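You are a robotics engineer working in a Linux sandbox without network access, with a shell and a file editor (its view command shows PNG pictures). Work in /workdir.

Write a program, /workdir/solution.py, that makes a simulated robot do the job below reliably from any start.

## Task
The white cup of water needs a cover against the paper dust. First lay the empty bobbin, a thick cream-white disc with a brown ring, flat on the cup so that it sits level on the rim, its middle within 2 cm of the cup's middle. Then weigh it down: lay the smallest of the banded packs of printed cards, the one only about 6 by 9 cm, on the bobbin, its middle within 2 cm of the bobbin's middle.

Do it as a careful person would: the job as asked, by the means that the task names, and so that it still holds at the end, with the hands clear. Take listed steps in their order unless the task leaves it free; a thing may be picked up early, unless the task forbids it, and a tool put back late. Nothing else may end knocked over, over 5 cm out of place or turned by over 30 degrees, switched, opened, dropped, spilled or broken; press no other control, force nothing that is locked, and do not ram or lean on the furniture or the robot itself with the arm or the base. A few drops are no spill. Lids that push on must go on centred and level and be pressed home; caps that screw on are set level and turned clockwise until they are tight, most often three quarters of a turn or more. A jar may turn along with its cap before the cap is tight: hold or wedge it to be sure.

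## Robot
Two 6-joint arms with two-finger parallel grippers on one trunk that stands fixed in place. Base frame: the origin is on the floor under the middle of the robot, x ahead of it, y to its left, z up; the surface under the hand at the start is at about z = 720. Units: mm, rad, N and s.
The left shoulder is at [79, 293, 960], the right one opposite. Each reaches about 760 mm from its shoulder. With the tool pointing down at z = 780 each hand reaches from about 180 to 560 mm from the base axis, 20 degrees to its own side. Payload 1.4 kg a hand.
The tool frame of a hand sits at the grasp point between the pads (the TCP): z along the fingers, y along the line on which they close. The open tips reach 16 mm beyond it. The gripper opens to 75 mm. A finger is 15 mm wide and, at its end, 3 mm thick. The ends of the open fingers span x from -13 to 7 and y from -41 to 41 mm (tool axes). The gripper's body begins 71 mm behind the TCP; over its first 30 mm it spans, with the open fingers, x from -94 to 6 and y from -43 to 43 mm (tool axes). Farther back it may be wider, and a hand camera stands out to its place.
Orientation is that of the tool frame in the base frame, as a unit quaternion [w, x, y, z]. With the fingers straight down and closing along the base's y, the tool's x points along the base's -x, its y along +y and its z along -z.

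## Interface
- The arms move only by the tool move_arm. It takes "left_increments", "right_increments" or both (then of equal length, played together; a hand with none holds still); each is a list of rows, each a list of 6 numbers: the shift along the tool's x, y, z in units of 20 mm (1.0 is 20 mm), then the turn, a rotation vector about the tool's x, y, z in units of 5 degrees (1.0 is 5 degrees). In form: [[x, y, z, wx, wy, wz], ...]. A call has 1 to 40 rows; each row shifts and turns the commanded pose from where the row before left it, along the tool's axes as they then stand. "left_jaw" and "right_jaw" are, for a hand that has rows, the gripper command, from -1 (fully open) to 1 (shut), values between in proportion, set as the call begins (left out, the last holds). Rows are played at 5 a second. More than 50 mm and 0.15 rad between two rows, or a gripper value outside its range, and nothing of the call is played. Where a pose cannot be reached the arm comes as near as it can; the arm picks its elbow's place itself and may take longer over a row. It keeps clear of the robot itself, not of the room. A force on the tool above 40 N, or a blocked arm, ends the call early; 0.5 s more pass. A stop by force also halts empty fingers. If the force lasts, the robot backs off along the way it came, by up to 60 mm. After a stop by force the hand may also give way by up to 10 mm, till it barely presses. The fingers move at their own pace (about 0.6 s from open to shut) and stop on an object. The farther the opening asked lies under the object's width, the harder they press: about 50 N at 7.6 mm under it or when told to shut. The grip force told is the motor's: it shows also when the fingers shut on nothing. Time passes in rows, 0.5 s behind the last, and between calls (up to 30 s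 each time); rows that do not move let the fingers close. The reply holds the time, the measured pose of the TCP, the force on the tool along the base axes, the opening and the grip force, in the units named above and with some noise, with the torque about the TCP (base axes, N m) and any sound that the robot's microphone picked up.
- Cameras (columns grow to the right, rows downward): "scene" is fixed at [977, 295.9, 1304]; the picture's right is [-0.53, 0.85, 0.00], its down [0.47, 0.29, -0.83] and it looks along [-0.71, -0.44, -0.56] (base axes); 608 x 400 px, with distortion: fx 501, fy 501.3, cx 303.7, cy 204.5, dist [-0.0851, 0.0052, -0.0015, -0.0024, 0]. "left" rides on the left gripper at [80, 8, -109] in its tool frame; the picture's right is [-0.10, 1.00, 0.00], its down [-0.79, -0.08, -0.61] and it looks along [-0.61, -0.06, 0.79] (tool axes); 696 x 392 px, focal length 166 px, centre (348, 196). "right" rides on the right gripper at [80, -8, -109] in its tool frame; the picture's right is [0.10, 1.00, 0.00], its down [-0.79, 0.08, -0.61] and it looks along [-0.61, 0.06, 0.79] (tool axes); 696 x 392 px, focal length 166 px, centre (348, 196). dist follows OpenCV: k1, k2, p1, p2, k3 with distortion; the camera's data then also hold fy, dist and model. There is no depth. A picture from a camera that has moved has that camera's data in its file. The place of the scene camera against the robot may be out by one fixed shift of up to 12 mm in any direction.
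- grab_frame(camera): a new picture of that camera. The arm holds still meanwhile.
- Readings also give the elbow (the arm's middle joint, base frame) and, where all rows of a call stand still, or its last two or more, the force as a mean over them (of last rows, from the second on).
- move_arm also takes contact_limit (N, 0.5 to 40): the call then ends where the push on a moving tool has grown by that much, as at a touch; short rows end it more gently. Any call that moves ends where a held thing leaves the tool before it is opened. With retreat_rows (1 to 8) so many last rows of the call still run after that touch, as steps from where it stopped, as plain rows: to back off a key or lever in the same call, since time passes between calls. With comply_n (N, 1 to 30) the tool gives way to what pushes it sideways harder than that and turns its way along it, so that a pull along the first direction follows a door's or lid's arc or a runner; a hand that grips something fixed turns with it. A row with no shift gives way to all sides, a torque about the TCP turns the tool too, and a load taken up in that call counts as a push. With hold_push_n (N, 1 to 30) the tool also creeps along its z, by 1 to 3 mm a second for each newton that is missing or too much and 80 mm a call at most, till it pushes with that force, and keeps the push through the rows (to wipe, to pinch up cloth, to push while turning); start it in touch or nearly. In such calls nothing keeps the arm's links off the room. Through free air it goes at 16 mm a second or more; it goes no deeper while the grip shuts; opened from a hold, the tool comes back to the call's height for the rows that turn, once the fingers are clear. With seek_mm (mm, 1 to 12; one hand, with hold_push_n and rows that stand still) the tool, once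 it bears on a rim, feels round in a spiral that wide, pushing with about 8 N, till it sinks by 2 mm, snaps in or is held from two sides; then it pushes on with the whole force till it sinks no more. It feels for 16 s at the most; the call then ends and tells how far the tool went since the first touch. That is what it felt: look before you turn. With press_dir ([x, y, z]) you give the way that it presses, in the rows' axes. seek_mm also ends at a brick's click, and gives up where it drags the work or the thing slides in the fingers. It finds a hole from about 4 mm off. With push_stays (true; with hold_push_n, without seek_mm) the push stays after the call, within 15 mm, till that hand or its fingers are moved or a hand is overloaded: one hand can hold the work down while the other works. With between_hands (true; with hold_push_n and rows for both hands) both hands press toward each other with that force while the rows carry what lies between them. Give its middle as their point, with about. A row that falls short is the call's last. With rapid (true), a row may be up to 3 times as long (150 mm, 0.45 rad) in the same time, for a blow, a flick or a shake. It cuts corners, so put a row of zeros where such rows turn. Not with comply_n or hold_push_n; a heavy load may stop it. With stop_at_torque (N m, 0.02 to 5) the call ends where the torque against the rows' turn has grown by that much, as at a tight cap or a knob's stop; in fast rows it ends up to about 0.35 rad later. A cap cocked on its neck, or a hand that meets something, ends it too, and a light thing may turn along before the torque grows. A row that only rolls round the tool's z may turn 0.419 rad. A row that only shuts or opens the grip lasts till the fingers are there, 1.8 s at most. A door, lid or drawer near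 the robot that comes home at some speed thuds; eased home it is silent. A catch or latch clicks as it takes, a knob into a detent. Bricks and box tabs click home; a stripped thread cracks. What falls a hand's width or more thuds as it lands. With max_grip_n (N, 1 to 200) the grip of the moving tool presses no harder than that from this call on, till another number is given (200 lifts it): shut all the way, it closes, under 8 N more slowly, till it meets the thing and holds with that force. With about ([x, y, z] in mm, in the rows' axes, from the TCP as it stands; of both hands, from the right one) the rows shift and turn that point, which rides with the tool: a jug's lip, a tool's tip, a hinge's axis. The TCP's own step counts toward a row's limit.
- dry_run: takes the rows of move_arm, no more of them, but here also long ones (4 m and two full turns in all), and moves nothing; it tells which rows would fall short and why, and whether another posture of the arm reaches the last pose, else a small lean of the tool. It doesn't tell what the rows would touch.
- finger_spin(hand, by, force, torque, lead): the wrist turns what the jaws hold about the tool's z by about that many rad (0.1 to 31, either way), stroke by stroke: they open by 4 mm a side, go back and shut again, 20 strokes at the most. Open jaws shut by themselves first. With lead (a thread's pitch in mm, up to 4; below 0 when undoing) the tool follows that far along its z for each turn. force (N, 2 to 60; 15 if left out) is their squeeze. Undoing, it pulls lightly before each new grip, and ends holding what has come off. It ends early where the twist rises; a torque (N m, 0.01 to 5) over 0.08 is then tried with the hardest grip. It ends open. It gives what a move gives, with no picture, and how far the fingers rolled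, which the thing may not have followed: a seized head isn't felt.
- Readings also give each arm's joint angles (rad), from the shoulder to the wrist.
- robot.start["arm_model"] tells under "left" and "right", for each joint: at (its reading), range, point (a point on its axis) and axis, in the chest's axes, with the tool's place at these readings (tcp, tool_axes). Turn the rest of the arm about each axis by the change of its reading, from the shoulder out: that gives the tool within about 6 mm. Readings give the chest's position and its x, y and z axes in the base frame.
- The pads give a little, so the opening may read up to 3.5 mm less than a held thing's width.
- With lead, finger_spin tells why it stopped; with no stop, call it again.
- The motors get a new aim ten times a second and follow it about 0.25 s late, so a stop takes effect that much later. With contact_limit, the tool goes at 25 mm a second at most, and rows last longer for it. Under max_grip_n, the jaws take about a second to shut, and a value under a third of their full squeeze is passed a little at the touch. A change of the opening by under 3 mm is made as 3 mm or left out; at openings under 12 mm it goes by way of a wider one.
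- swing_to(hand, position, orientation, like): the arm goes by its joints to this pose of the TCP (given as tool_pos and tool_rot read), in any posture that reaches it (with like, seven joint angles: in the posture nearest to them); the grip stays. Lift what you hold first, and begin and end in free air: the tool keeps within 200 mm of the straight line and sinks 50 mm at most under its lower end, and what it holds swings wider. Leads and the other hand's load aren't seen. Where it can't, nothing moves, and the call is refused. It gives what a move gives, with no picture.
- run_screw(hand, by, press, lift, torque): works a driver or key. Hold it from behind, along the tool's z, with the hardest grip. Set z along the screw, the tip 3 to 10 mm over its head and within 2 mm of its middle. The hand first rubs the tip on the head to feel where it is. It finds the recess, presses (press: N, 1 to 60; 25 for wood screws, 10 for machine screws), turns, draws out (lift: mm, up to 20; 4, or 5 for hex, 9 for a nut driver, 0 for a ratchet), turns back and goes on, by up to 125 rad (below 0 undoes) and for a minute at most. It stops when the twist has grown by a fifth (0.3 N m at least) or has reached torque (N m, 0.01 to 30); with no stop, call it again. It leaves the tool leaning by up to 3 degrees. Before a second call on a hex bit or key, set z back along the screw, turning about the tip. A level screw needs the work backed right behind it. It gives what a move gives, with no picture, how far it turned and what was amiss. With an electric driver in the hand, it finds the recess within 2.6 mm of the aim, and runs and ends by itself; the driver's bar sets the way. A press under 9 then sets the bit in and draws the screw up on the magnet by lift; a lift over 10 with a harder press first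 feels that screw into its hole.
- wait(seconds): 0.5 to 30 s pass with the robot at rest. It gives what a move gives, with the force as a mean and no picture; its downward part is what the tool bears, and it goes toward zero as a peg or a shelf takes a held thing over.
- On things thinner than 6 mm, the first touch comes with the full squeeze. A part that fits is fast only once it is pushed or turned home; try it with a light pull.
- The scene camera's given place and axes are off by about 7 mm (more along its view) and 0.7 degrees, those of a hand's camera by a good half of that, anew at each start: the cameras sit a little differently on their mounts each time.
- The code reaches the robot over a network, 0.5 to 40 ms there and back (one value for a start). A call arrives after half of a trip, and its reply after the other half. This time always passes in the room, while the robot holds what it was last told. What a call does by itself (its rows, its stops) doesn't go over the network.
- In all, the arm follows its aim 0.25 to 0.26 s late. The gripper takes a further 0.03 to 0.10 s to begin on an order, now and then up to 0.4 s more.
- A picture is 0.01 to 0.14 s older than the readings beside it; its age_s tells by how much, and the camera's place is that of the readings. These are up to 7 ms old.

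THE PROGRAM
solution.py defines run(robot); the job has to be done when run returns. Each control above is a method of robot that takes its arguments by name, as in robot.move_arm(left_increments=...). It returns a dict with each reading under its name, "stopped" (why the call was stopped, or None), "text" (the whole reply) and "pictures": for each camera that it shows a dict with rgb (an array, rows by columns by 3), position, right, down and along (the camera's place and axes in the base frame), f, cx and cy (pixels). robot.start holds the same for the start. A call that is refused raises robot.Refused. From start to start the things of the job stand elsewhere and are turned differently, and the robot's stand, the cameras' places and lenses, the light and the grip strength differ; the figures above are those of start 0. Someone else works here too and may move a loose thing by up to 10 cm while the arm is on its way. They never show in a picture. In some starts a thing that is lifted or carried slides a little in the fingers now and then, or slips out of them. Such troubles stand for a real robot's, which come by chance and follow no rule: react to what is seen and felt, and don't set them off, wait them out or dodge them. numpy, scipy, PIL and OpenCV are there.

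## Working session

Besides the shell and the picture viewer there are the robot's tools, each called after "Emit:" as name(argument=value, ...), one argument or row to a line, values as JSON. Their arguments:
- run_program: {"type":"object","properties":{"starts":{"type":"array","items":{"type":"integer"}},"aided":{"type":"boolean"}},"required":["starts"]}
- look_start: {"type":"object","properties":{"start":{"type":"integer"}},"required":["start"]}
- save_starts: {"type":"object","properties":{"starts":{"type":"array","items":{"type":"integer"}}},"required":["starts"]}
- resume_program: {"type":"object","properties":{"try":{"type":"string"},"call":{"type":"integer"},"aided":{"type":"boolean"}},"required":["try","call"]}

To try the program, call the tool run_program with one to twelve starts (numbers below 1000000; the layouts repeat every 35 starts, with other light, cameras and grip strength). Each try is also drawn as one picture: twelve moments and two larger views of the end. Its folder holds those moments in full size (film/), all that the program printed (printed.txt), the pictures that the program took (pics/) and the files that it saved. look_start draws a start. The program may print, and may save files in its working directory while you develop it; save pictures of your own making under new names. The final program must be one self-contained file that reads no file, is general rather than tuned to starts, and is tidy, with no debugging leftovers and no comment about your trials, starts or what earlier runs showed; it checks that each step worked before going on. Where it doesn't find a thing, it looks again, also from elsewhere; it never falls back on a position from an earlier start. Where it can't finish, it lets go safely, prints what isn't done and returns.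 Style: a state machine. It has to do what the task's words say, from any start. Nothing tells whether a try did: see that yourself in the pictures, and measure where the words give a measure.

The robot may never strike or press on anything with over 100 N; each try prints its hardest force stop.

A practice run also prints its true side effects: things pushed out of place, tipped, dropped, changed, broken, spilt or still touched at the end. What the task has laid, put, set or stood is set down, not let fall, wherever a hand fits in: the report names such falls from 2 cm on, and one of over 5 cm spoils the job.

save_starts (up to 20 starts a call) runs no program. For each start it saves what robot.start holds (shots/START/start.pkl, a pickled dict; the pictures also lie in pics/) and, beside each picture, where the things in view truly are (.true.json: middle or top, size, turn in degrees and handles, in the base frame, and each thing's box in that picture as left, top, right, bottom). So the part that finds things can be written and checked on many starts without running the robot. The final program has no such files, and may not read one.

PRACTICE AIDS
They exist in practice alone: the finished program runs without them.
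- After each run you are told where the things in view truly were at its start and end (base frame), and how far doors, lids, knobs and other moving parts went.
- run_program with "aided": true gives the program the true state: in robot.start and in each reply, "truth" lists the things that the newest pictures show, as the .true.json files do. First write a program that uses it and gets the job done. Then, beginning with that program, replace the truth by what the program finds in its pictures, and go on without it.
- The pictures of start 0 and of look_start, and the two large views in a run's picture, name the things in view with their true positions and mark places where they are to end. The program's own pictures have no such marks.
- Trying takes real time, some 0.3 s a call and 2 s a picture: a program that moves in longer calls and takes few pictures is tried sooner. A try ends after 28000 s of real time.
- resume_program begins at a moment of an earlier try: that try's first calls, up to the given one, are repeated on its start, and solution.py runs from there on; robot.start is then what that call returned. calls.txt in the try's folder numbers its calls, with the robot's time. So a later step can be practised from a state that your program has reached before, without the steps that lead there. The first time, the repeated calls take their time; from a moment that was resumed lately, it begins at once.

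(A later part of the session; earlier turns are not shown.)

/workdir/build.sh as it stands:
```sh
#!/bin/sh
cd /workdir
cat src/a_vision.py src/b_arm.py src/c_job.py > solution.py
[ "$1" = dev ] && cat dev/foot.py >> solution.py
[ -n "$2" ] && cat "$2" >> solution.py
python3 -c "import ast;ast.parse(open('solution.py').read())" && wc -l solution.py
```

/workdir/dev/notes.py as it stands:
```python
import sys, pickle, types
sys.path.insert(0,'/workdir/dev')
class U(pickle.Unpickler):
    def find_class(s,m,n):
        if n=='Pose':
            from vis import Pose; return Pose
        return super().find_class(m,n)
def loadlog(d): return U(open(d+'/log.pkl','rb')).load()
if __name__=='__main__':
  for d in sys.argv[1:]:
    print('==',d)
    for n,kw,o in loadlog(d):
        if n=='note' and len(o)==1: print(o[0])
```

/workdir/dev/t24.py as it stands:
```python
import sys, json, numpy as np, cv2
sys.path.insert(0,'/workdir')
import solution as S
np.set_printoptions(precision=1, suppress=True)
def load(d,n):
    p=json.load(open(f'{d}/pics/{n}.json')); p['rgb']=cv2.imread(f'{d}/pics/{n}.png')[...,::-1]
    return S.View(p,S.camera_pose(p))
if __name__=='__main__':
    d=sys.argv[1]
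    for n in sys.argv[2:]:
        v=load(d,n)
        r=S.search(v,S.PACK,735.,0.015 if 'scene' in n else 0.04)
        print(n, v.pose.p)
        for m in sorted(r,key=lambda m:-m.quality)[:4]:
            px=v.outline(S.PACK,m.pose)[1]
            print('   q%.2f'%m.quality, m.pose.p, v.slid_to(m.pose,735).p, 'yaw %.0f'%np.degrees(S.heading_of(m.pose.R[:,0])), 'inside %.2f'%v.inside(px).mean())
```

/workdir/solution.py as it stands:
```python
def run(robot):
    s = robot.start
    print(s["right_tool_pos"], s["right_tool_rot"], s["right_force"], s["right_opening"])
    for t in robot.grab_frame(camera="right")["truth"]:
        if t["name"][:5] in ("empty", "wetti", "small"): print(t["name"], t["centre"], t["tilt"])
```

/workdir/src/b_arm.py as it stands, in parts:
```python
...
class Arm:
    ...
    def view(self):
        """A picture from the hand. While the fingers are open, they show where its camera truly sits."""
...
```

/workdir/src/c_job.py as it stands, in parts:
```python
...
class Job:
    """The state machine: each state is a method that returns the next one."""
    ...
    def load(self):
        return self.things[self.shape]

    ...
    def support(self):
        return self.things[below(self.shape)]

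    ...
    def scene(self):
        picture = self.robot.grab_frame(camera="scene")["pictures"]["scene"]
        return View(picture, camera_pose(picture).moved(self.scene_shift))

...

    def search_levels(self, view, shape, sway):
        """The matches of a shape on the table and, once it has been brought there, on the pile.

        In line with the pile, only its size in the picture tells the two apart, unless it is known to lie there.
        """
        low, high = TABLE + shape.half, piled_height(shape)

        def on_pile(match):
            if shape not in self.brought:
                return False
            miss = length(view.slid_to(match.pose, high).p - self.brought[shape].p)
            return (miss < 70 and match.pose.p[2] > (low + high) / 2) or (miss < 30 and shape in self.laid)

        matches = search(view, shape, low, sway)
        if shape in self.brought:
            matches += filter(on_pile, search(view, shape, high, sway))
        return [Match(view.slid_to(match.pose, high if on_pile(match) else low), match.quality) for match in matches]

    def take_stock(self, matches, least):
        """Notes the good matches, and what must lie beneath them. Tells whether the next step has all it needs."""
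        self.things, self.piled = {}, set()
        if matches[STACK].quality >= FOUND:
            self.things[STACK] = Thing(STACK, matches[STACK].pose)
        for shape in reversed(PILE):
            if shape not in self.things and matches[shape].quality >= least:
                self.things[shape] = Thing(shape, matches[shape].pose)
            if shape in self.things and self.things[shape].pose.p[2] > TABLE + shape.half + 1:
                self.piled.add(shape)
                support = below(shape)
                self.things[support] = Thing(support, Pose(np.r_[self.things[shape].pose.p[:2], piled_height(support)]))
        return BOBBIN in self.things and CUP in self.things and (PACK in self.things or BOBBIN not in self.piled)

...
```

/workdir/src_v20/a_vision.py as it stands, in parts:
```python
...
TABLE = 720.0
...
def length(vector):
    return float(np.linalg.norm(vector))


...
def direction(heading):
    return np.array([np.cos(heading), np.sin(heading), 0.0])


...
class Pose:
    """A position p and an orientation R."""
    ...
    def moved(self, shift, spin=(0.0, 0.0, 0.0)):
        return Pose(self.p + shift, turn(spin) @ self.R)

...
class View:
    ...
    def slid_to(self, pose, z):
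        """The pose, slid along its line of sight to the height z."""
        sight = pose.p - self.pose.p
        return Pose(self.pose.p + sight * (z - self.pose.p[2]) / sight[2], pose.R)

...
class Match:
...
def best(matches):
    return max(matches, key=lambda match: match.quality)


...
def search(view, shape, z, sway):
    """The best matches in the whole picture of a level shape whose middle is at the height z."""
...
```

```bash
cd /workdir && cat > dev/t25.py <<'E'
import sys, glob, numpy as np
sys.path.insert(0,'/workdir/dev')
from notes import loadlog
from scipy.spatial.transform import Rotation
np.set_printoptions(precision=1, suppress=True, linewidth=220)
rows=[]
for d in sorted(glob.glob('runs/01[578]_*')+glob.glob('runs/021_*')):
    try: log=loadlog(d)
    except Exception as e: continue
    last=None; seq=None; shape=None; prev=None
    for n,kw,o in log:
        if n=='note':
            t=o[0]
            if t.startswith('   grip'): shape=t.split()[1]; side=t.split()[2]
            if t.startswith('# lay') and prev=='aim': seq=[last]
            if t.startswith('#'): prev=t.split()[1]
            if t.startswith('   lower (') and seq:
                gaps=[float(x.split('/')[0]) for x in t.split()[2:]]
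                P=np.array([s[side+'_tool_pos'] for s in seq]); Q=[Rotation.from_quat(np.roll(s[side+'_tool_rot'],-1)).as_matrix() for s in seq]
                ah=Q[0][:,2]*[1,1,0]; ah/=np.linalg.norm(ah)
                rows.append((d[5:],shape,np.diff(P[:,2]),np.diff(P@ah),np.diff([np.degrees(np.arccos(-q[2,2])) for q in Q]),gaps[:len(P)-1],np.array([s[side+'_force'][2] for s in seq])))
                seq=None
        elif n in('move_arm','wait'):
            last=o
            if seq is not None: seq.append(o)
print(len(rows))
for d,shape,dz,dr,dp,g,f in rows:
    st=dz>-1.25
    free=[i for i in range(len(dz)) if st[i] and (~st[i:]).any()]
    if free or dr.sum()>3.5 or st.sum()>3:
        print(d,shape[0],'end gap %.1f'%g[-1],' '.join('%s%.1f/%.1f/%.1f'%('*' if s else '',-a,b,c) for a,b,c,s in zip(dz,dr,dp,st)))
print(np.percentile([r[3].sum() for r in rows],[0,10,50,90,100]), np.percentile([r[5][-1] for r in rows],[0,10,50,90,100]))
E
python dev/t25.py
```

```text
81
015_start10 p end gap -0.1 4.4/0.5/-0.4 2.7/1.9/0.0 *0.9/0.2/0.0 *1.1/1.3/0.3 2.1/0.9/0.0 *-0.4/2.9/0.8 *-0.5/2.6/0.7
015_start13 b end gap 0.2 3.6/-0.3/-0.2 2.9/0.2/0.0 3.4/-0.0/-0.1 *0.5/0.7/0.3 *0.4/1.8/0.4 *-0.0/0.7/0.3 *-0.3/0.0/0.0
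015_start13 p end gap 3.3 2.7/-0.4/-0.3 1.4/0.3/0.0 2.1/0.5/0.3 *0.6/1.3/0.6 *1.1/0.2/0.3 *0.1/0.3/0.4 *0.3/0.9/0.4 *0.2/0.3/0.0
015_start15 p end gap -1.1 *1.0/0.3/0.1 *-0.3/0.7/0.3 1.9/-0.2/0.1 2.3/-0.1/0.1 *0.2/0.2/0.1 1.6/0.3/0.2 *-0.4/0.5/0.2 3.4/-0.7/0.0 *0.1/0.3/0.1 *-0.1/0.6/0.2 *1.0/0.3/0.3
015_start17 b end gap -0.3 3.7/-0.8/-0.3 *1.1/1.2/0.2 2.4/0.2/0.1 3.4/-1.2/-0.1 *0.7/0.4/0.1 *0.6/1.7/0.4 *0.5/1.3/0.4 *-0.5/0.0/0.0
015_start25 b end gap 1.5 7.1/-1.1/-0.6 2.8/2.4/0.0 *1.2/1.9/0.1 *0.3/0.8/0.2 *0.2/1.4/0.3 *-0.1/0.0/0.0
015_start27 b end gap -0.3 2.1/-0.4/-0.2 1.7/0.6/-0.1 2.4/0.2/0.0 2.5/0.5/-0.1 3.0/0.1/-0.1 *-0.5/1.8/0.4 *0.6/-0.0/0.0 *-0.5/2.0/0.5 *-0.1/-0.2/0.0
015_start27 p end gap -0.9 1.7/-1.0/0.0 1.4/-0.3/0.1 2.6/-0.5/0.0 2.9/-0.5/0.1 *1.2/-0.3/0.0 *0.6/0.7/0.4 *0.7/0.3/0.0 *0.4/0.5/0.2
015_start28 b end gap -0.9 *0.4/0.5/0.2 *-0.0/0.6/0.0 1.3/1.5/0.5 5.5/-2.2/-0.1 *0.1/0.1/0.0 1.8/0.4/0.1 1.4/0.4/0.1 *0.2/0.6/0.3 *0.1/0.6/0.1 *-0.1/0.1/0.0
015_start28 p end gap -2.2 2.4/0.7/-0.1 1.8/0.9/0.3 2.4/0.4/-0.2 2.5/0.0/0.2 *0.2/1.3/0.3 *1.2/0.9/0.4 1.8/1.1/0.1
015_start30 b end gap 1.9 4.2/-0.5/-0.5 5.2/-0.2/-0.3 *0.1/1.5/0.4 *0.9/1.1/0.1 *0.1/1.3/0.5 *-0.2/0.1/0.0
015_start30 p end gap 1.8 2.3/0.2/0.0 3.4/0.3/0.0 1.8/0.2/0.0 2.1/0.8/0.1 *0.4/0.8/0.3 *-0.2/1.4/0.5
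015_start31 b end gap -0.7 2.4/0.2/-0.1 4.1/-1.3/0.0 1.7/0.8/0.0 3.1/-0.4/-0.1 *1.0/1.6/0.4 *0.7/0.6/0.2 *0.1/0.9/0.1 *-0.3/-0.0/0.0
015_start31 p end gap -0.6 *0.5/0.4/0.2 *-0.5/1.1/0.3 2.2/-0.2/0.0 3.6/-1.4/-0.1 1.3/-0.0/0.0 *-0.2/0.9/0.4 1.5/-0.5/0.0 2.6/-0.6/0.0 *0.1/1.2/0.4 *-0.0/0.5/0.3 *-0.0/0.7/0.1
015_start5 b end gap 6.8 *1.1/0.3/0.3 *-0.6/1.0/0.3 *-0.5/0.4/0.1 *0.8/0.5/0.4 *-0.3/-0.1/-0.0
015_start5 p end gap -0.5 *-0.5/0.7/0.4 *-0.7/0.8/0.2 *-0.1/0.7/0.3 3.7/-0.8/-0.0 4.8/-1.4/-0.4 3.0/0.1/-0.1 *-0.6/1.0/0.3 1.4/0.4/0.2 *0.4/0.4/0.3
015_start7 b end gap -1.6 2.4/-0.4/0.1 *0.7/0.9/0.1 2.4/0.3/-0.1 1.7/0.3/0.1 1.4/0.7/0.3 *0.5/1.7/0.3 *0.1/0.8/0.4
015_start8 b end gap -1.8 *1.2/-0.2/-0.1 *0.9/0.0/0.0 2.1/1.0/0.1 3.2/0.9/0.0 *-0.8/1.5/0.5 1.6/0.3/0.0 3.3/-0.7/0.0
015_start8 p end gap -0.7 *0.6/0.4/0.2 *-0.0/1.1/0.3 3.4/-0.8/-0.1 *0.9/0.2/0.1 1.8/-0.2/0.0 *0.1/1.1/0.3 4.7/-1.2/0.0 *0.9/0.0/0.0 *1.0/0.6/0.1 *-0.0/1.2/0.4
017_start11 b end gap 1.8 2.5/0.1/-0.2 1.5/1.1/0.1 3.2/0.5/-0.2 *-0.1/0.1/0.0 *0.7/1.9/0.4 *0.5/2.2/0.6 *-0.0/0.1/0.0
017_start11 p end gap -1.5 1.7/-0.4/0.0 2.6/0.1/0.2 3.6/-1.3/-0.2 2.2/0.9/0.0 2.0/0.1/0.1 *1.1/0.7/0.1 *-0.1/0.6/0.1 *0.3/1.1/0.4 *-0.0/0.0/0.0
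017_start17 b end gap -0.3 2.0/0.1/0.0 3.5/-0.9/0.0 *0.7/0.2/0.1 2.3/0.3/0.1 2.5/-0.9/-0.1 1.3/1.0/0.3 *0.3/1.3/0.2 *-0.1/1.2/0.4 *-0.1/-0.0/0.0
017_start17 p end gap 1.3 1.6/-0.2/0.0 *-0.2/1.2/0.4 2.6/-0.2/0.0 *0.5/0.3/0.1 4.2/-0.9/0.0 *0.3/0.0/0.0 *-0.0/0.1/0.0 *-0.0/0.2/0.2
017_start2 b end gap -0.4 4.1/-0.1/-0.2 *-2.9/1.8/0.5 3.0/-0.2/0.0 3.8/0.4/0.0 *-0.2/1.1/0.2 *-0.1/-0.1/0.0 *0.5/-0.1/0.0 *-1.0/0.1/0.0
017_start21 b end gap 1.1 4.3/-1.0/-0.2 *0.3/1.1/0.2 2.0/-0.4/0.0 *-0.2/1.3/0.2 *0.2/-0.2/-0.1
017_start21 p end gap -0.9 *0.8/0.3/0.1 2.9/-0.3/0.1 *-0.0/0.4/0.1 4.5/-1.3/-0.2 *0.4/1.2/0.2 2.7/-0.4/0.0 *0.8/0.8/0.1 *-0.1/0.7/0.4 *0.3/1.3/0.2 *-0.1/-0.0/0.1
017_start22 b end gap -0.2 5.4/0.8/-0.2 1.4/-0.1/-0.0 2.3/-0.2/0.1 1.6/0.1/0.0 *1.0/1.8/0.3 *0.4/1.1/0.3 *0.1/0.7/0.2 *-0.4/0.0/0.1
017_start22 p end gap -0.8 2.0/0.8/0.1 *1.1/1.6/0.3 2.0/-0.3/0.0 2.7/-0.9/0.0 2.5/-1.5/0.0 2.0/0.4/0.0 *0.4/0.7/0.0 *0.5/2.1/0.5 *0.1/1.3/0.6 *-0.4/0.1/0.0
017_start24 b end gap 2.3 4.2/-1.0/-0.5 *0.9/1.5/0.1 4.1/0.7/-0.4 *0.5/0.6/0.1 *-0.2/0.6/0.3 *0.2/1.6/0.4 *-0.1/-0.1/0.0
017_start24 p end gap 0.8 1.6/0.5/0.0 3.1/0.3/-0.2 2.0/0.7/0.0 2.3/0.1/0.2 *0.8/2.0/0.5 *0.1/0.5/0.1 *-0.2/1.2/0.4 *-0.1/0.0/0.0
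017_start26 b end gap -0.0 *0.4/0.3/0.1 *0.7/0.7/0.1 2.0/0.4/0.1 2.9/-0.1/-0.1 3.2/-0.5/0.0 *1.0/0.6/0.1 *0.2/0.1/0.1 *0.5/2.6/0.6 *-0.0/-0.1/0.0
017_start26 p end gap -0.8 *-0.1/1.1/0.4 *0.4/0.5/0.1 *1.2/0.5/0.1 2.2/-0.2/0.0 1.5/0.2/0.2 2.4/-0.1/0.1 *0.1/0.0/0.0 *0.2/0.8/0.3 *0.1/0.9/0.3
017_start29 b end gap 0.8 *-0.1/1.3/0.2 1.9/0.7/0.3 2.8/-0.5/-0.1 2.4/-0.5/0.0 *0.8/2.2/0.7 *0.2/-0.1/0.0 *0.3/0.8/0.1 *-0.0/0.0/0.0
017_start29 p end gap -0.6 *0.7/-0.1/0.1 *0.8/0.1/0.0 *0.9/0.5/-0.0 1.7/0.7/0.1 1.6/0.2/0.0 1.9/1.4/0.1 *0.1/1.5/0.4 *0.3/1.0/0.4 *-0.1/0.1/0.0
017_start3 b end gap 8.6 *-0.1/0.3/0.0 *0.3/0.8/0.1 *-0.7/1.0/0.3 *-1.7/0.7/0.3
017_start3 p end gap 0.6 3.3/-1.1/-0.3 *-0.3/1.1/0.4 1.6/0.2/0.2 1.4/-0.6/0.0 3.6/-0.9/-0.1 *-0.4/0.6/0.4 *-0.0/1.0/0.2 *1.0/1.1/0.4
017_start32 b end gap 1.0 3.2/0.2/0.0 1.3/1.1/0.4 1.9/-0.7/0.0 *0.4/1.1/0.2 *0.5/1.3/0.4 *1.2/1.0/0.2 *-0.3/-0.1/-0.0
017_start34 b end gap 0.3 2.2/0.0/0.1 1.4/0.0/0.1 3.0/-0.7/-0.1 *-0.5/1.1/0.4 4.6/-1.6/-0.2 *0.5/0.6/0.2 *-0.5/0.9/0.1 *0.4/0.9/0.4
017_start34 p end gap 0.9 *1.2/-0.2/0.0 1.4/-0.3/0.1 *0.6/0.6/0.3 *0.6/0.2/0.1 *0.5/0.4/0.2 2.6/-1.3/0.0 1.3/0.0/0.1 *0.2/0.6/0.3 *0.7/0.2/0.1
017_start4 b end gap 0.0 2.7/0.9/-0.1 1.8/0.4/0.0 2.6/0.8/0.0 *1.1/1.9/0.4 *1.1/0.7/0.1 *0.4/1.2/0.3 *0.3/1.5/0.2 *-0.3/0.1/0.0
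017_start4 p end gap 0.1 *0.8/0.7/0.2 1.4/0.0/0.1 3.8/-1.9/-0.3 *0.2/0.1/0.0 *-0.6/1.9/0.6 2.2/-0.3/0.2 2.4/-0.7/-0.2 *0.7/0.5/0.3 *0.4/1.1/0.3 *0.4/0.4/0.2
018_start100 b end gap 1.1 *1.2/0.9/0.0 3.1/1.8/0.2 1.7/2.1/0.0 *0.1/0.4/0.3 *0.4/1.2/0.5
018_start101 b end gap -0.0 3.0/0.2/0.0 *0.8/0.1/0.0 3.9/-0.5/0.0 2.8/0.6/-0.1 *0.3/0.8/0.5
018_start101 p end gap 0.4 2.0/0.5/-0.0 1.3/1.0/0.2 1.6/0.2/0.0 2.6/-0.7/0.1 1.3/1.1/0.3 *0.1/0.8/0.2 *0.2/1.0/0.3
018_start103 b end gap 1.4 2.6/-0.3/-0.2 1.9/0.0/-0.1 *0.8/0.2/0.0 2.5/1.0/-0.0 *0.7/1.6/0.5 *0.8/1.5/0.3
018_start104 b end gap -0.4 3.5/-1.4/0.0 2.6/-0.7/-0.1 *1.2/0.8/0.1 4.2/-0.9/0.0 *1.1/0.7/0.1
018_start110 b end gap 2.2 *-0.0/3.0/0.4 *0.7/0.5/0.3 8.1/-2.9/-0.6 *0.2/0.5/0.3 *-0.1/0.2/0.1
018_start110 p end gap 2.4 4.0/-0.8/0.0 *-0.1/0.4/0.2 2.4/-0.4/0.1 *0.2/0.3/0.1 *-0.6/0.8/0.2
018_start111 b end gap -0.3 2.6/0.4/0.0 3.1/0.5/-0.0 *1.0/1.6/0.4 2.2/-0.8/-0.1 *0.3/0.9/0.4
018_start111 p end gap 1.2 2.7/0.5/-0.1 2.2/0.5/-0.0 *1.0/0.7/0.3 3.7/-0.7/0.0 *0.6/-0.0/0.0 *0.2/0.4/0.1
018_start113 p end gap 0.6 *0.1/0.8/0.3 *0.6/0.6/0.3 1.9/-0.1/0.1 *0.8/0.5/0.2 4.0/-1.2/-0.0 1.4/-0.3/0.0 *0.3/0.5/0.2 *-0.0/0.9/0.3
018_start115 b end gap -0.0 *0.6/0.0/-0.2 2.2/0.1/0.0 2.5/1.0/-0.0 1.5/0.1/0.2 3.6/-1.7/-0.2 *1.1/0.4/0.1
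018_start122 b end gap -0.9 3.2/-0.8/-0.1 *0.8/0.9/0.3 3.9/-0.6/-0.4 1.9/0.3/0.3 1.3/0.4/0.1 *1.2/1.2/0.2
018_start122 p end gap 2.5 *-0.6/0.8/0.2 1.4/-0.2/0.1 *0.9/0.1/0.3 2.1/-0.5/0.0 *1.0/0.2/0.1 *1.1/0.0/0.2 2.3/0.0/-0.0 *0.8/0.4/0.3 *-0.1/1.4/0.4
018_start125 b end gap 0.2 *0.2/1.1/0.3 3.6/-1.2/-0.3 2.4/0.2/0.1 2.7/-0.5/-0.1 *1.0/1.1/0.2 *0.8/0.2/0.0
018_start125 p end gap 0.9 3.7/-0.9/-0.2 *0.8/0.0/0.1 1.9/0.5/0.1 3.0/0.1/-0.1 *0.8/0.5/0.2 *0.4/1.1/0.4
018_start128 b end gap 0.6 *1.0/0.4/0.0 5.3/-1.7/-0.3 *0.6/0.6/0.4 *0.3/1.0/0.2
018_start132 b end gap -2.2 3.3/-0.8/-0.1 3.3/-0.7/0.0 2.7/-0.6/-0.2 *1.2/1.2/0.1 1.9/0.2/0.2 *1.1/0.8/0.1
018_start132 p end gap 4.6 *1.0/0.5/0.2 1.7/-0.2/0.0 2.0/-0.4/0.1 3.8/-2.2/-0.3 *0.2/0.8/0.0 *-0.7/1.1/0.4 *-0.0/1.4/0.4 *-0.5/0.1/0.0
021_start208 b end gap 0.8 2.2/-0.5/-0.4 1.8/-0.5/-0.1 3.3/1.3/-0.1 *0.5/1.8/0.4 *0.5/1.4/0.2
021_start213 b end gap 0.4 *0.4/0.0/0.0 *0.3/1.0/0.4 *-0.3/0.6/0.1 4.2/-0.9/0.0 *0.7/0.1/0.0 *0.2/1.5/0.5 2.5/-0.9/-0.3 1.3/0.5/0.1 2.7/-0.6/0.1 *-0.1/1.3/0.3 *0.3/0.7/0.2
021_start213 p end gap 2.2 *0.4/0.6/0.3 3.9/-1.5/-0.1 *0.4/0.8/0.3 2.4/-0.8/0.0 *0.1/0.0/0.0 1.7/0.4/0.2 *0.3/0.2/0.0 *-0.1/0.8/0.4 *0.7/0.8/0.3 *-0.0/-0.1/0.0
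021_start219 b end gap 1.9 *1.0/-0.5/-0.2 3.0/-0.2/-0.3 3.0/-0.5/-0.2 *0.8/1.6/0.5 *0.3/0.4/0.1
[-4.1  0.2  2.2  4.5 10.3] [-2.7 -1.5  0.   2.2  8.6]
```

```bash
cd /workdir && cat > dev/exp_seek.py <<'E'


# experiment: the scene camera is far off, and the support is believed to be elsewhere
_init, _lift = Job.__init__, Job.lift


def _init2(self, robot):
    _init(self, robot)
    self.rng = np.random.default_rng(int(abs(robot.start["pictures"]["scene"]["position"][0]) * 10))
    self.scene_shift += direction(self.rng.uniform(-1.5, 1.5) if self.rng.random() < 0.6 else self.rng.uniform(0, 6.3)) * 50
    self.fooled = set()
    print("scene error", self.scene_shift.round())


def _lift2(self):
    state = _lift(self)
    if self.spot is None and self.shape not in self.fooled:
        self.fooled.add(self.shape)
        shift = direction(self.rng.uniform(0, 6.3)) * 65
        self.support.pose = self.support.pose.moved(shift)
        print("support error", shift.round())
    return state


Job.__init__, Job.lift = _init2, _lift2
E
./build.sh dev dev/exp_seek.py
```

```text
1406 solution.py
```

Emit:
run_program(
  starts=[3,5,7,10,16,21,28,34],
  aided=true,
)

```text
start 3: the program crashed; ended at 0 s after 1 calls; force stops 0; side effects: none; picture: runs/029_start3/film.png
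truly, at the start (base frame, mm): empty bobbin middle [294.0, -184.0, 733.0], turned 179.0 degrees; wetting cup middle [666.0, -229.0, 758.0], turned -40.0 degrees; small banded card pack middle [488.0, -39.0, 735.0], turned -138.0 degrees; banded card pack middle [451.0, 119.0, 825.0], turned -142.0 degrees; banded card pack middle [450.0, 119.0, 795.0], turned -141.0 degrees; banded card pack middle [449.0, 123.0, 765.0], turned -140.0 degrees; banded card pack middle [448.0, 118.0, 735.0], turned -139.0 degrees
truly, at the end (base frame, mm): empty bobbin middle [294.0, -184.0, 733.0], turned 179.0 degrees; wetting cup middle [666.0, -229.0, 758.0], turned -40.0 degrees; small banded card pack middle [488.0, -39.0, 735.0], turned -138.0 degrees; banded card pack middle [451.0, 119.0, 825.0], turned -142.0 degrees; banded card pack middle [450.0, 119.0, 795.0], turned -141.0 degrees; banded card pack middle [449.0, 123.0, 765.0], turned -140.0 degrees; banded card pack middle [448.0, 118.0, 735.0], turned -139.0 degrees
scene error [22. 45.  0.]
Traceback (most recent call last):
  File "solution.py", line 1375, in run
    _job(Spy())
    ~~~~^^^^^^^
  File "solution.py", line 1281, in run
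    Job(robot).run()
    ~~~~~~~~~~~~~~^^
  File "solution.py", line 875, in run
    state = state()
  File "solution.py", line 1350, in g
    r = f(self, *a, **k)
  File "solution.py", line 903, in survey
    matches[shape] = best([match] + self.search_levels(view, shape, sway))
                                    ~~~~~~~~~~~~~~~~~~^^^^^^^^^^^^^^^^^^^
  File "solution.py", line 1214, in search_levels
    low, high = TABLE + shape.half, piled_height(shape)
                                    ~~~~~~~~~~~~^^^^^^^
  File "solution.py", line 836, in piled_height
    return TABLE + sum(2 * lower.half for lower in PILE[:PILE.index(shape)]) + shape.half
                                                         ~~~~~~~~~~^^^^^^^
ValueError: tuple.index(x): x not in tuple
Traceback (most recent call last):
  File "solution.py", line 1375, in run
    _job(Spy())
    ~~~~^^^^^^^
  File "solution.py", line 1281, in run
    Job(robot).run()
    ~~~~~~~~~~~~~~^^
  File "solution.py", line 875, in run
    state = state()
  File "solution.py", line 1350, in g
    r = f(self, *a, **k)
  File "solution.py", line 903, in survey
    matches[shape] = best([match] + self.search_levels(view, shape, sway))
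                                    ~~~~~~~~~~~~~~~~~~^^^^^^^^^^^^^^^^^^^
  File "solution.py", line 1214, in search_levels
    low, high = TABLE + shape.half, piled_height(shape)
                                    ~~~~~~~~~~~~^^^^^^^
  File "solution.py", line 836, in piled_height
    return TABLE + sum(2 * lower.half for lower in PILE[:PILE.index(shape)]) + shape.half
                                                         ~~~~~~~~~~^^^^^^^
ValueError: tuple.index(x): x not in tuple

start 5: the program crashed; ended at 0 s after 1 calls; force stops 0; side effects: none; picture: runs/029_start5/film.png
truly, at the start (base frame, mm): empty bobbin middle [471.0, -72.0, 733.0], turned 99.0 degrees; wetting cup middle [715.0, -75.0, 758.0], turned -172.0 degrees; small banded card pack middle [589.0, 108.0, 735.0], turned -138.0 degrees; banded card pack middle [501.0, 280.0, 825.0], turned -142.0 degrees; banded card pack middle [500.0, 280.0, 795.0], turned -141.0 degrees; banded card pack middle [499.0, 284.0, 765.0], turned -140.0 degrees; banded card pack middle [498.0, 279.0, 735.0], turned -139.0 degrees
truly, at the end (base frame, mm): empty bobbin middle [471.0, -72.0, 733.0], turned 99.0 degrees; wetting cup middle [715.0, -75.0, 758.0], turned -172.0 degrees; small banded card pack middle [589.0, 108.0, 735.0], turned -138.0 degrees; banded card pack middle [501.0, 280.0, 825.0], turned -142.0 degrees; banded card pack middle [500.0, 280.0, 795.0], turned -141.0 degrees; banded card pack middle [499.0, 284.0, 765.0], turned -140.0 degrees; banded card pack middle [498.0, 279.0, 735.0], turned -139.0 degrees
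scene error [ 47. -18.   0.]
Traceback (most recent call last):
  File "solution.py", line 1375, in run
    _job(Spy())
    ~~~~^^^^^^^
  File "solution.py", line 1281, in run
    Job(robot).run()
    ~~~~~~~~~~~~~~^^
  File "solution.py", line 875, in run
    state = state()
  File "solution.py", line 1350, in g
    r = f(self, *a, **k)
  File "solution.py", line 903, in survey
    matches[shape] = best([match] + self.search_levels(view, shape, sway))
                                    ~~~~~~~~~~~~~~~~~~^^^^^^^^^^^^^^^^^^^
  File "solution.py", line 1214, in search_levels
    low, high = TABLE + shape.half, piled_height(shape)
                                    ~~~~~~~~~~~~^^^^^^^
  File "solution.py", line 836, in piled_height
    return TABLE + sum(2 * lower.half for lower in PILE[:PILE.index(shape)]) + shape.half
                                                         ~~~~~~~~~~^^^^^^^
ValueError: tuple.index(x): x not in tuple
Traceback (most recent call last):
  File "solution.py", line 1375, in run
    _job(Spy())
    ~~~~^^^^^^^
  File "solution.py", line 1281, in run
    Job(robot).run()
    ~~~~~~~~~~~~~~^^
  File "solution.py", line 875, in run
    state = state()
  File "solution.py", line 1350, in g
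    r = f(self, *a, **k)
  File "solution.py", line 903, in survey
    matches[shape] = best([match] + self.search_levels(view, shape, sway))
                                    ~~~~~~~~~~~~~~~~~~^^^^^^^^^^^^^^^^^^^
  File "solution.py", line 1214, in search_levels
    low, high = TABLE + shape.half, piled_height(shape)
                                    ~~~~~~~~~~~~^^^^^^^
  File "solution.py", line 836, in piled_height
    return TABLE + sum(2 * lower.half for lower in PILE[:PILE.index(shape)]) + shape.half
                                                         ~~~~~~~~~~^^^^^^^
ValueError: tuple.index(x): x not in tuple

start 7: the program crashed; ended at 0 s after 1 calls; force stops 0; side effects: none; picture: runs/029_start7/film.png
truly, at the start (base frame, mm): empty bobbin middle [390.0, 24.0, 733.0], turned -90.0 degrees; wetting cup middle [560.0, 54.0, 758.0], turned -90.0 degrees; small banded card pack middle [481.0, 184.0, 735.0], turned -138.0 degrees; banded card pack middle [451.0, 352.0, 825.0], turned -142.0 degrees; banded card pack middle [450.0, 352.0, 795.0], turned -141.0 degrees; banded card pack middle [449.0, 356.0, 765.0], turned -140.0 degrees; banded card pack middle [448.0, 351.0, 735.0], turned -139.0 degrees
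truly, at the end (base frame, mm): empty bobbin middle [390.0, 24.0, 733.0], turned -90.0 degrees; wetting cup middle [560.0, 54.0, 758.0], turned -90.0 degrees; small banded card pack middle [481.0, 184.0, 735.0], turned -138.0 degrees; banded card pack middle [451.0, 352.0, 825.0], turned -142.0 degrees; banded card pack middle [450.0, 352.0, 795.0], turned -141.0 degrees; banded card pack middle [449.0, 356.0, 765.0], turned -140.0 degrees; banded card pack middle [448.0, 351.0, 735.0], turned -139.0 degrees
scene error [32. 39.  0.]
Traceback (most recent call last):
  File "solution.py", line 1375, in run
    _job(Spy())
    ~~~~^^^^^^^
  File "solution.py", line 1281, in run
    Job(robot).run()
    ~~~~~~~~~~~~~~^^
  File "solution.py", line 875, in run
    state = state()
  File "solution.py", line 1350, in g
    r = f(self, *a, **k)
  File "solution.py", line 903, in survey
    matches[shape] = best([match] + self.search_levels(view, shape, sway))
                                    ~~~~~~~~~~~~~~~~~~^^^^^^^^^^^^^^^^^^^
  File "solution.py", line 1214, in search_levels
    low, high = TABLE + shape.half, piled_height(shape)
                                    ~~~~~~~~~~~~^^^^^^^
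  File "solution.py", line 836, in piled_height
    return TABLE + sum(2 * lower.half for lower in PILE[:PILE.index(shape)]) + shape.half
                                                         ~~~~~~~~~~^^^^^^^
ValueError: tuple.index(x): x not in tuple
Traceback (most recent call last):
  File "solution.py", line 1375, in run
    _job(Spy())
    ~~~~^^^^^^^
  File "solution.py", line 1281, in run
    Job(robot).run()
    ~~~~~~~~~~~~~~^^
  File "solution.py", line 875, in run
    state = state()
  File "solution.py", line 1350, in g
    r = f(self, *a, **k)
  File "solution.py", line 903, in survey
    matches[shape] = best([match] + self.search_levels(view, shape, sway))
                                    ~~~~~~~~~~~~~~~~~~^^^^^^^^^^^^^^^^^^^
  File "solution.py", line 1214, in search_levels
    low, high = TABLE + shape.half, piled_height(shape)
                                    ~~~~~~~~~~~~^^^^^^^
  File "solution.py", line 836, in piled_height
    return TABLE + sum(2 * lower.half for lower in PILE[:PILE.index(shape)]) + shape.half
                                                         ~~~~~~~~~~^^^^^^^
ValueError: tuple.index(x): x not in tuple

start 10: the program crashed; ended at 0 s after 1 calls; force stops 0; side effects: none; picture: runs/029_start10/film.png
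truly, at the start (base frame, mm): empty bobbin middle [306.0, -110.0, 733.0], turned -90.0 degrees; wetting cup middle [419.0, -80.0, 758.0], turned 14.0 degrees; small banded card pack middle [367.0, 54.0, 735.0], turned -138.0 degrees; banded card pack middle [367.0, 218.0, 825.0], turned -142.0 degrees; banded card pack middle [366.0, 218.0, 795.0], turned -141.0 degrees; banded card pack middle [365.0, 222.0, 765.0], turned -140.0 degrees; banded card pack middle [364.0, 217.0, 735.0], turned -139.0 degrees
truly, at the end (base frame, mm): empty bobbin middle [306.0, -110.0, 733.0], turned -90.0 degrees; wetting cup middle [419.0, -80.0, 758.0], turned 14.0 degrees; small banded card pack middle [367.0, 54.0, 735.0], turned -138.0 degrees; banded card pack middle [367.0, 218.0, 825.0], turned -142.0 degrees; banded card pack middle [366.0, 218.0, 795.0], turned -141.0 degrees; banded card pack middle [365.0, 222.0, 765.0], turned -140.0 degrees; banded card pack middle [364.0, 217.0, 735.0], turned -139.0 degrees
scene error [35. 35.  0.]
Traceback (most recent call last):
  File "solution.py", line 1375, in run
    _job(Spy())
    ~~~~^^^^^^^
  File "solution.py", line 1281, in run
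    Job(robot).run()
    ~~~~~~~~~~~~~~^^
  File "solution.py", line 875, in run
    state = state()
  File "solution.py", line 1350, in g
    r = f(self, *a, **k)
  File "solution.py", line 903, in survey
    matches[shape] = best([match] + self.search_levels(view, shape, sway))
                                    ~~~~~~~~~~~~~~~~~~^^^^^^^^^^^^^^^^^^^
  File "solution.py", line 1214, in search_levels
    low, high = TABLE + shape.half, piled_height(shape)
                                    ~~~~~~~~~~~~^^^^^^^
  File "solution.py", line 836, in piled_height
    return TABLE + sum(2 * lower.half for lower in PILE[:PILE.index(shape)]) + shape.half
                                                         ~~~~~~~~~~^^^^^^^
ValueError: tuple.index(x): x not in tuple
Traceback (most recent call last):
  File "solution.py", line 1375, in run
    _job(Spy())
    ~~~~^^^^^^^
  File "solution.py", line 1281, in run
    Job(robot).run()
    ~~~~~~~~~~~~~~^^
  File "solution.py", line 875, in run
    state = state()
  File "solution.py", line 1350, in g
    r = f(self, *a, **k)
  File "solution.py", line 903, in survey
    matches[shape] = best([match] + self.search_levels(view, shape, sway))
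                                    ~~~~~~~~~~~~~~~~~~^^^^^^^^^^^^^^^^^^^
  File "solution.py", line 1214, in search_levels
    low, high = TABLE + shape.half, piled_height(shape)
                                    ~~~~~~~~~~~~^^^^^^^
  File "solution.py", line 836, in piled_height
    return TABLE + sum(2 * lower.half for lower in PILE[:PILE.index(shape)]) + shape.half
                                                         ~~~~~~~~~~^^^^^^^
ValueError: tuple.index(x): x not in tuple

start 16: the program crashed; ended at 0 s after 1 calls; force stops 0; side effects: none; picture: runs/029_start16/film.png
truly, at the start (base frame, mm): empty bobbin middle [361.0, -286.0, 733.0], turned -75.0 degrees; wetting cup middle [590.0, -328.0, 758.0], turned -101.0 degrees; small banded card pack middle [546.0, -75.0, 735.0], turned -138.0 degrees; banded card pack middle [501.0, 90.0, 825.0], turned -142.0 degrees; banded card pack middle [500.0, 90.0, 795.0], turned -141.0 degrees; banded card pack middle [499.0, 94.0, 765.0], turned -140.0 degrees; banded card pack middle [498.0, 89.0, 735.0], turned -139.0 degrees
truly, at the end (base frame, mm): empty bobbin middle [361.0, -286.0, 733.0], turned -75.0 degrees; wetting cup middle [590.0, -328.0, 758.0], turned -101.0 degrees; small banded card pack middle [546.0, -75.0, 735.0], turned -138.0 degrees; banded card pack middle [501.0, 90.0, 825.0], turned -142.0 degrees; banded card pack middle [500.0, 90.0, 795.0], turned -141.0 degrees; banded card pack middle [499.0, 94.0, 765.0], turned -140.0 degrees; banded card pack middle [498.0, 89.0, 735.0], turned -139.0 degrees
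scene error [ 43. -25.   0.]
Traceback (most recent call last):
  File "solution.py", line 1375, in run
    _job(Spy())
    ~~~~^^^^^^^
  File "solution.py", line 1281, in run
    Job(robot).run()
    ~~~~~~~~~~~~~~^^
  File "solution.py", line 875, in run
    state = state()
  File "solution.py", line 1350, in g
    r = f(self, *a, **k)
  File "solution.py", line 903, in survey
    matches[shape] = best([match] + self.search_levels(view, shape, sway))
                                    ~~~~~~~~~~~~~~~~~~^^^^^^^^^^^^^^^^^^^
  File "solution.py", line 1214, in search_levels
    low, high = TABLE + shape.half, piled_height(shape)
                                    ~~~~~~~~~~~~^^^^^^^
  File "solution.py", line 836, in piled_height
    return TABLE + sum(2 * lower.half for lower in PILE[:PILE.index(shape)]) + shape.half
                                                         ~~~~~~~~~~^^^^^^^
ValueError: tuple.index(x): x not in tuple
Traceback (most recent call last):
  File "solution.py", line 1375, in run
    _job(Spy())
    ~~~~^^^^^^^
  File "solution.py", line 1281, in run
    Job(robot).run()
    ~~~~~~~~~~~~~~^^
  File "solution.py", line 875, in run
    state = state()
  File "solution.py", line 1350, in g
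    r = f(self, *a, **k)
  File "solution.py", line 903, in survey
    matches[shape] = best([match] + self.search_levels(view, shape, sway))
                                    ~~~~~~~~~~~~~~~~~~^^^^^^^^^^^^^^^^^^^
  File "solution.py", line 1214, in search_levels
    low, high = TABLE + shape.half, piled_height(shape)
                                    ~~~~~~~~~~~~^^^^^^^
  File "solution.py", line 836, in piled_height
    return TABLE + sum(2 * lower.half for lower in PILE[:PILE.index(shape)]) + shape.half
                                                         ~~~~~~~~~~^^^^^^^
ValueError: tuple.index(x): x not in tuple

start 21: the program crashed; ended at 0 s after 1 calls; force stops 0; side effects: none; picture: runs/029_start21/film.png
truly, at the start (base frame, mm): empty bobbin middle [526.0, -242.0, 733.0], turned -106.0 degrees; wetting cup middle [627.0, -124.0, 758.0], turned 140.0 degrees; small banded card pack middle [568.0, 1.0, 735.0], turned -138.0 degrees; banded card pack middle [614.0, 168.0, 825.0], turned -142.0 degrees; banded card pack middle [613.0, 168.0, 795.0], turned -141.0 degrees; banded card pack middle [612.0, 172.0, 765.0], turned -140.0 degrees; banded card pack middle [611.0, 167.0, 735.0], turned -139.0 degrees
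truly, at the end (base frame, mm): empty bobbin middle [526.0, -242.0, 733.0], turned -106.0 degrees; wetting cup middle [627.0, -124.0, 758.0], turned 140.0 degrees; small banded card pack middle [568.0, 1.0, 735.0], turned -138.0 degrees; banded card pack middle [614.0, 168.0, 825.0], turned -142.0 degrees; banded card pack middle [613.0, 168.0, 795.0], turned -141.0 degrees; banded card pack middle [612.0, 172.0, 765.0], turned -140.0 degrees; banded card pack middle [611.0, 167.0, 735.0], turned -139.0 degrees
scene error [40. 30.  0.]
Traceback (most recent call last):
  File "solution.py", line 1375, in run
    _job(Spy())
    ~~~~^^^^^^^
  File "solution.py", line 1281, in run
    Job(robot).run()
    ~~~~~~~~~~~~~~^^
  File "solution.py", line 875, in run
    state = state()
  File "solution.py", line 1350, in g
    r = f(self, *a, **k)
  File "solution.py", line 903, in survey
    matches[shape] = best([match] + self.search_levels(view, shape, sway))
                                    ~~~~~~~~~~~~~~~~~~^^^^^^^^^^^^^^^^^^^
  File "solution.py", line 1214, in search_levels
    low, high = TABLE + shape.half, piled_height(shape)
                                    ~~~~~~~~~~~~^^^^^^^
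  File "solution.py", line 836, in piled_height
    return TABLE + sum(2 * lower.half for lower in PILE[:PILE.index(shape)]) + shape.half
                                                         ~~~~~~~~~~^^^^^^^
ValueError: tuple.index(x): x not in tuple
Traceback (most recent call last):
  File "solution.py", line 1375, in run
    _job(Spy())
    ~~~~^^^^^^^
  File "solution.py", line 1281, in run
    Job(robot).run()
    ~~~~~~~~~~~~~~^^
  File "solution.py", line 875, in run
    state = state()
  File "solution.py", line 1350, in g
    r = f(self, *a, **k)
  File "solution.py", line 903, in survey
    matches[shape] = best([match] + self.search_levels(view, shape, sway))
                                    ~~~~~~~~~~~~~~~~~~^^^^^^^^^^^^^^^^^^^
  File "solution.py", line 1214, in search_levels
    low, high = TABLE + shape.half, piled_height(shape)
                                    ~~~~~~~~~~~~^^^^^^^
  File "solution.py", line 836, in piled_height
    return TABLE + sum(2 * lower.half for lower in PILE[:PILE.index(shape)]) + shape.half
                                                         ~~~~~~~~~~^^^^^^^
ValueError: tuple.index(x): x not in tuple

start 28: the program crashed; ended at 0 s after 1 calls; force stops 0; side effects: none; picture: runs/029_start28/film.png
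truly, at the start (base frame, mm): empty bobbin middle [296.0, -110.0, 733.0], turned -90.0 degrees; wetting cup middle [415.0, -103.0, 758.0], turned -33.0 degrees; small banded card pack middle [364.0, 62.0, 735.0], turned -138.0 degrees; banded card pack middle [357.0, 218.0, 825.0], turned -142.0 degrees; banded card pack middle [356.0, 218.0, 795.0], turned -141.0 degrees; banded card pack middle [355.0, 222.0, 765.0], turned -140.0 degrees; banded card pack middle [354.0, 217.0, 735.0], turned -139.0 degrees
truly, at the end (base frame, mm): empty bobbin middle [296.0, -110.0, 733.0], turned -90.0 degrees; wetting cup middle [415.0, -103.0, 758.0], turned -33.0 degrees; small banded card pack middle [364.0, 62.0, 735.0], turned -138.0 degrees; banded card pack middle [357.0, 218.0, 825.0], turned -142.0 degrees; banded card pack middle [356.0, 218.0, 795.0], turned -141.0 degrees; banded card pack middle [355.0, 222.0, 765.0], turned -140.0 degrees; banded card pack middle [354.0, 217.0, 735.0], turned -139.0 degrees
scene error [17. 47.  0.]
Traceback (most recent call last):
  File "solution.py", line 1375, in run
    _job(Spy())
    ~~~~^^^^^^^
  File "solution.py", line 1281, in run
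    Job(robot).run()
    ~~~~~~~~~~~~~~^^
  File "solution.py", line 875, in run
    state = state()
  File "solution.py", line 1350, in g
    r = f(self, *a, **k)
  File "solution.py", line 903, in survey
    matches[shape] = best([match] + self.search_levels(view, shape, sway))
                                    ~~~~~~~~~~~~~~~~~~^^^^^^^^^^^^^^^^^^^
  File "solution.py", line 1214, in search_levels
    low, high = TABLE + shape.half, piled_height(shape)
                                    ~~~~~~~~~~~~^^^^^^^
  File "solution.py", line 836, in piled_height
    return TABLE + sum(2 * lower.half for lower in PILE[:PILE.index(shape)]) + shape.half
                                                         ~~~~~~~~~~^^^^^^^
ValueError: tuple.index(x): x not in tuple
Traceback (most recent call last):
  File "solution.py", line 1375, in run
    _job(Spy())
    ~~~~^^^^^^^
  File "solution.py", line 1281, in run
    Job(robot).run()
    ~~~~~~~~~~~~~~^^
  File "solution.py", line 875, in run
    state = state()
  File "solution.py", line 1350, in g
    r = f(self, *a, **k)
  File "solution.py", line 903, in survey
    matches[shape] = best([match] + self.search_levels(view, shape, sway))
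                                    ~~~~~~~~~~~~~~~~~~^^^^^^^^^^^^^^^^^^^
  File "solution.py", line 1214, in search_levels
    low, high = TABLE + shape.half, piled_height(shape)
                                    ~~~~~~~~~~~~^^^^^^^
  File "solution.py", line 836, in piled_height
    return TABLE + sum(2 * lower.half for lower in PILE[:PILE.index(shape)]) + shape.half
                                                         ~~~~~~~~~~^^^^^^^
ValueError: tuple.index(x): x not in tuple

start 34: the program crashed; ended at 0 s after 1 calls; force stops 0; side effects: none; picture: runs/029_start34/film.png
truly, at the start (base frame, mm): empty bobbin middle [362.0, -88.0, 733.0], turned 22.0 degrees; wetting cup middle [621.0, -65.0, 758.0], turned 91.0 degrees; small banded card pack middle [514.0, -27.0, 735.0], turned -138.0 degrees; banded card pack middle [501.0, 133.0, 825.0], turned -142.0 degrees; banded card pack middle [500.0, 133.0, 795.0], turned -141.0 degrees; banded card pack middle [499.0, 137.0, 765.0], turned -140.0 degrees; banded card pack middle [498.0, 132.0, 735.0], turned -139.0 degrees
truly, at the end (base frame, mm): empty bobbin middle [362.0, -88.0, 733.0], turned 22.0 degrees; wetting cup middle [621.0, -65.0, 758.0], turned 91.0 degrees; small banded card pack middle [514.0, -27.0, 735.0], turned -138.0 degrees; banded card pack middle [501.0, 133.0, 825.0], turned -142.0 degrees; banded card pack middle [500.0, 133.0, 795.0], turned -141.0 degrees; banded card pack middle [499.0, 137.0, 765.0], turned -140.0 degrees; banded card pack middle [498.0, 132.0, 735.0], turned -139.0 degrees
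scene error [ 36. -35.   0.]
Traceback (most recent call last):
  File "solution.py", line 1375, in run
    _job(Spy())
    ~~~~^^^^^^^
  File "solution.py", line 1281, in run
    Job(robot).run()
    ~~~~~~~~~~~~~~^^
  File "solution.py", line 875, in run
    state = state()
  File "solution.py", line 1350, in g
    r = f(self, *a, **k)
  File "solution.py", line 903, in survey
    matches[shape] = best([match] + self.search_levels(view, shape, sway))
                                    ~~~~~~~~~~~~~~~~~~^^^^^^^^^^^^^^^^^^^
  File "solution.py", line 1214, in search_levels
    low, high = TABLE + shape.half, piled_height(shape)
                                    ~~~~~~~~~~~~^^^^^^^
  File "solution.py", line 836, in piled_height
    return TABLE + sum(2 * lower.half for lower in PILE[:PILE.index(shape)]) + shape.half
                                                         ~~~~~~~~~~^^^^^^^
ValueError: tuple.index(x): x not in tuple
Traceback (most recent call last):
  File "solution.py", line 1375, in run
    _job(Spy())
    ~~~~^^^^^^^
  File "solution.py", line 1281, in run
    Job(robot).run()
    ~~~~~~~~~~~~~~^^
  File "solution.py", line 875, in run
    state = state()
  File "solution.py", line 1350, in g
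    r = f(self, *a, **k)
  File "solution.py", line 903, in survey
    matches[shape] = best([match] + self.search_levels(view, shape, sway))
                                    ~~~~~~~~~~~~~~~~~~^^^^^^^^^^^^^^^^^^^
  File "solution.py", line 1214, in search_levels
    low, high = TABLE + shape.half, piled_height(shape)
                                    ~~~~~~~~~~~~^^^^^^^
  File "solution.py", line 836, in piled_height
    return TABLE + sum(2 * lower.half for lower in PILE[:PILE.index(shape)]) + shape.half
                                                         ~~~~~~~~~~^^^^^^^
ValueError: tuple.index(x): x not in tuple
```

```bash
cd /workdir && python - <<'E'
p='src/c_job.py'; s=open(p).read()
a=s.index('    def search_levels('); b=s.index('    def take_stock(')
s=s[:a]+'''    def search_levels(self, view, shape, sway):
        """The matches of a shape on the table and, once it has been brought there, on the pile.

        In line with the pile, only its size in the picture tells the two apart, unless it is known to lie there.
        """
        site, low = self.brought.get(shape), TABLE + shape.half

        def on_pile(match):
            miss = np.inf if site is None else length(view.slid_to(match.pose, site.p[2]).p - site.p)
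            return miss < 70 and (match.pose.p[2] > (low + site.p[2]) / 2 or (miss < 30 and shape in self.laid))

        matches = search(view, shape, low, sway)
        if site is not None:
            matches += filter(on_pile, search(view, shape, site.p[2], sway))
        return [Match(view.slid_to(match.pose, site.p[2] if on_pile(match) else low), match.quality)
                for match in matches]

'''+s[b:]
open(p,'w').write(s)
E
./build.sh && ls runs/021_start208/pics | grep scene.png | tr '\n' ' ' && python - <<'E'
import sys; sys.path.insert(0,'dev')
from t24 import *
import glob
j=object.__new__(S.Job)
j.brought={S.BOBBIN:S.Pose([520,-134,808]),S.PACK:S.Pose([518,-135,836])}
f=sorted(glob.glob('runs/021_start208/pics/*scene.png'))
for n,laid in ((f[1],set()),(f[2],{S.BOBBIN}),(f[3],{S.BOBBIN,S.PACK}),(f[3],{S.BOBBIN})):
    j.laid=laid
    v=load('runs/021_start208',n.split('/')[-1][:-4]); v.pose=v.pose.moved([4,-5,0])
    print(n[-13:],[(s.name,m.pose.p,round(m.quality,2)) for s in S.PILE+(S.STACK,) for m in [S.best([S.NO_MATCH]+j.search_levels(v,s,.015))]])
E
./build.sh dev dev/exp_seek.py
```

```text
1280 solution.py
000_scene.png 001_scene.png 070_scene.png 126_scene.png 133_scene.png 134_scene.png 135_scene.png 187_scene.png 001_scene.png [('cup', array([ 509.2, -150.5,  757.5]), 0.63), ('bobbin', array([ 332.9, -146.4,  733. ]), 0.81), ('pack', array([406.3, 107.7, 735. ]), 0.68), ('stack', array([444. , 263.7, 780. ]), 0.74)]
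070_scene.png [('cup', array([439.5, 188.9, 757.5]), 0.36), ('bobbin', array([ 512.4, -148.8,  808. ]), 0.82), ('pack', array([406.3, 107.7, 735. ]), 0.68), ('stack', array([443.4, 264.5, 780. ]), 0.74)]
126_scene.png [('cup', array([437.6, 193. , 757.5]), 0.32), ('bobbin', array([445.9, 353.7, 733. ]), 0.25), ('pack', array([ 511. , -148.9,  836. ]), 0.67), ('stack', array([443.2, 264.9, 780. ]), 0.75)]
126_scene.png [('cup', array([437.6, 193. , 757.5]), 0.32), ('bobbin', array([445.9, 353.7, 733. ]), 0.25), ('pack', array([ 511. , -148.9,  836. ]), 0.67), ('stack', array([443.2, 264.9, 780. ]), 0.75)]
1405 solution.py
```

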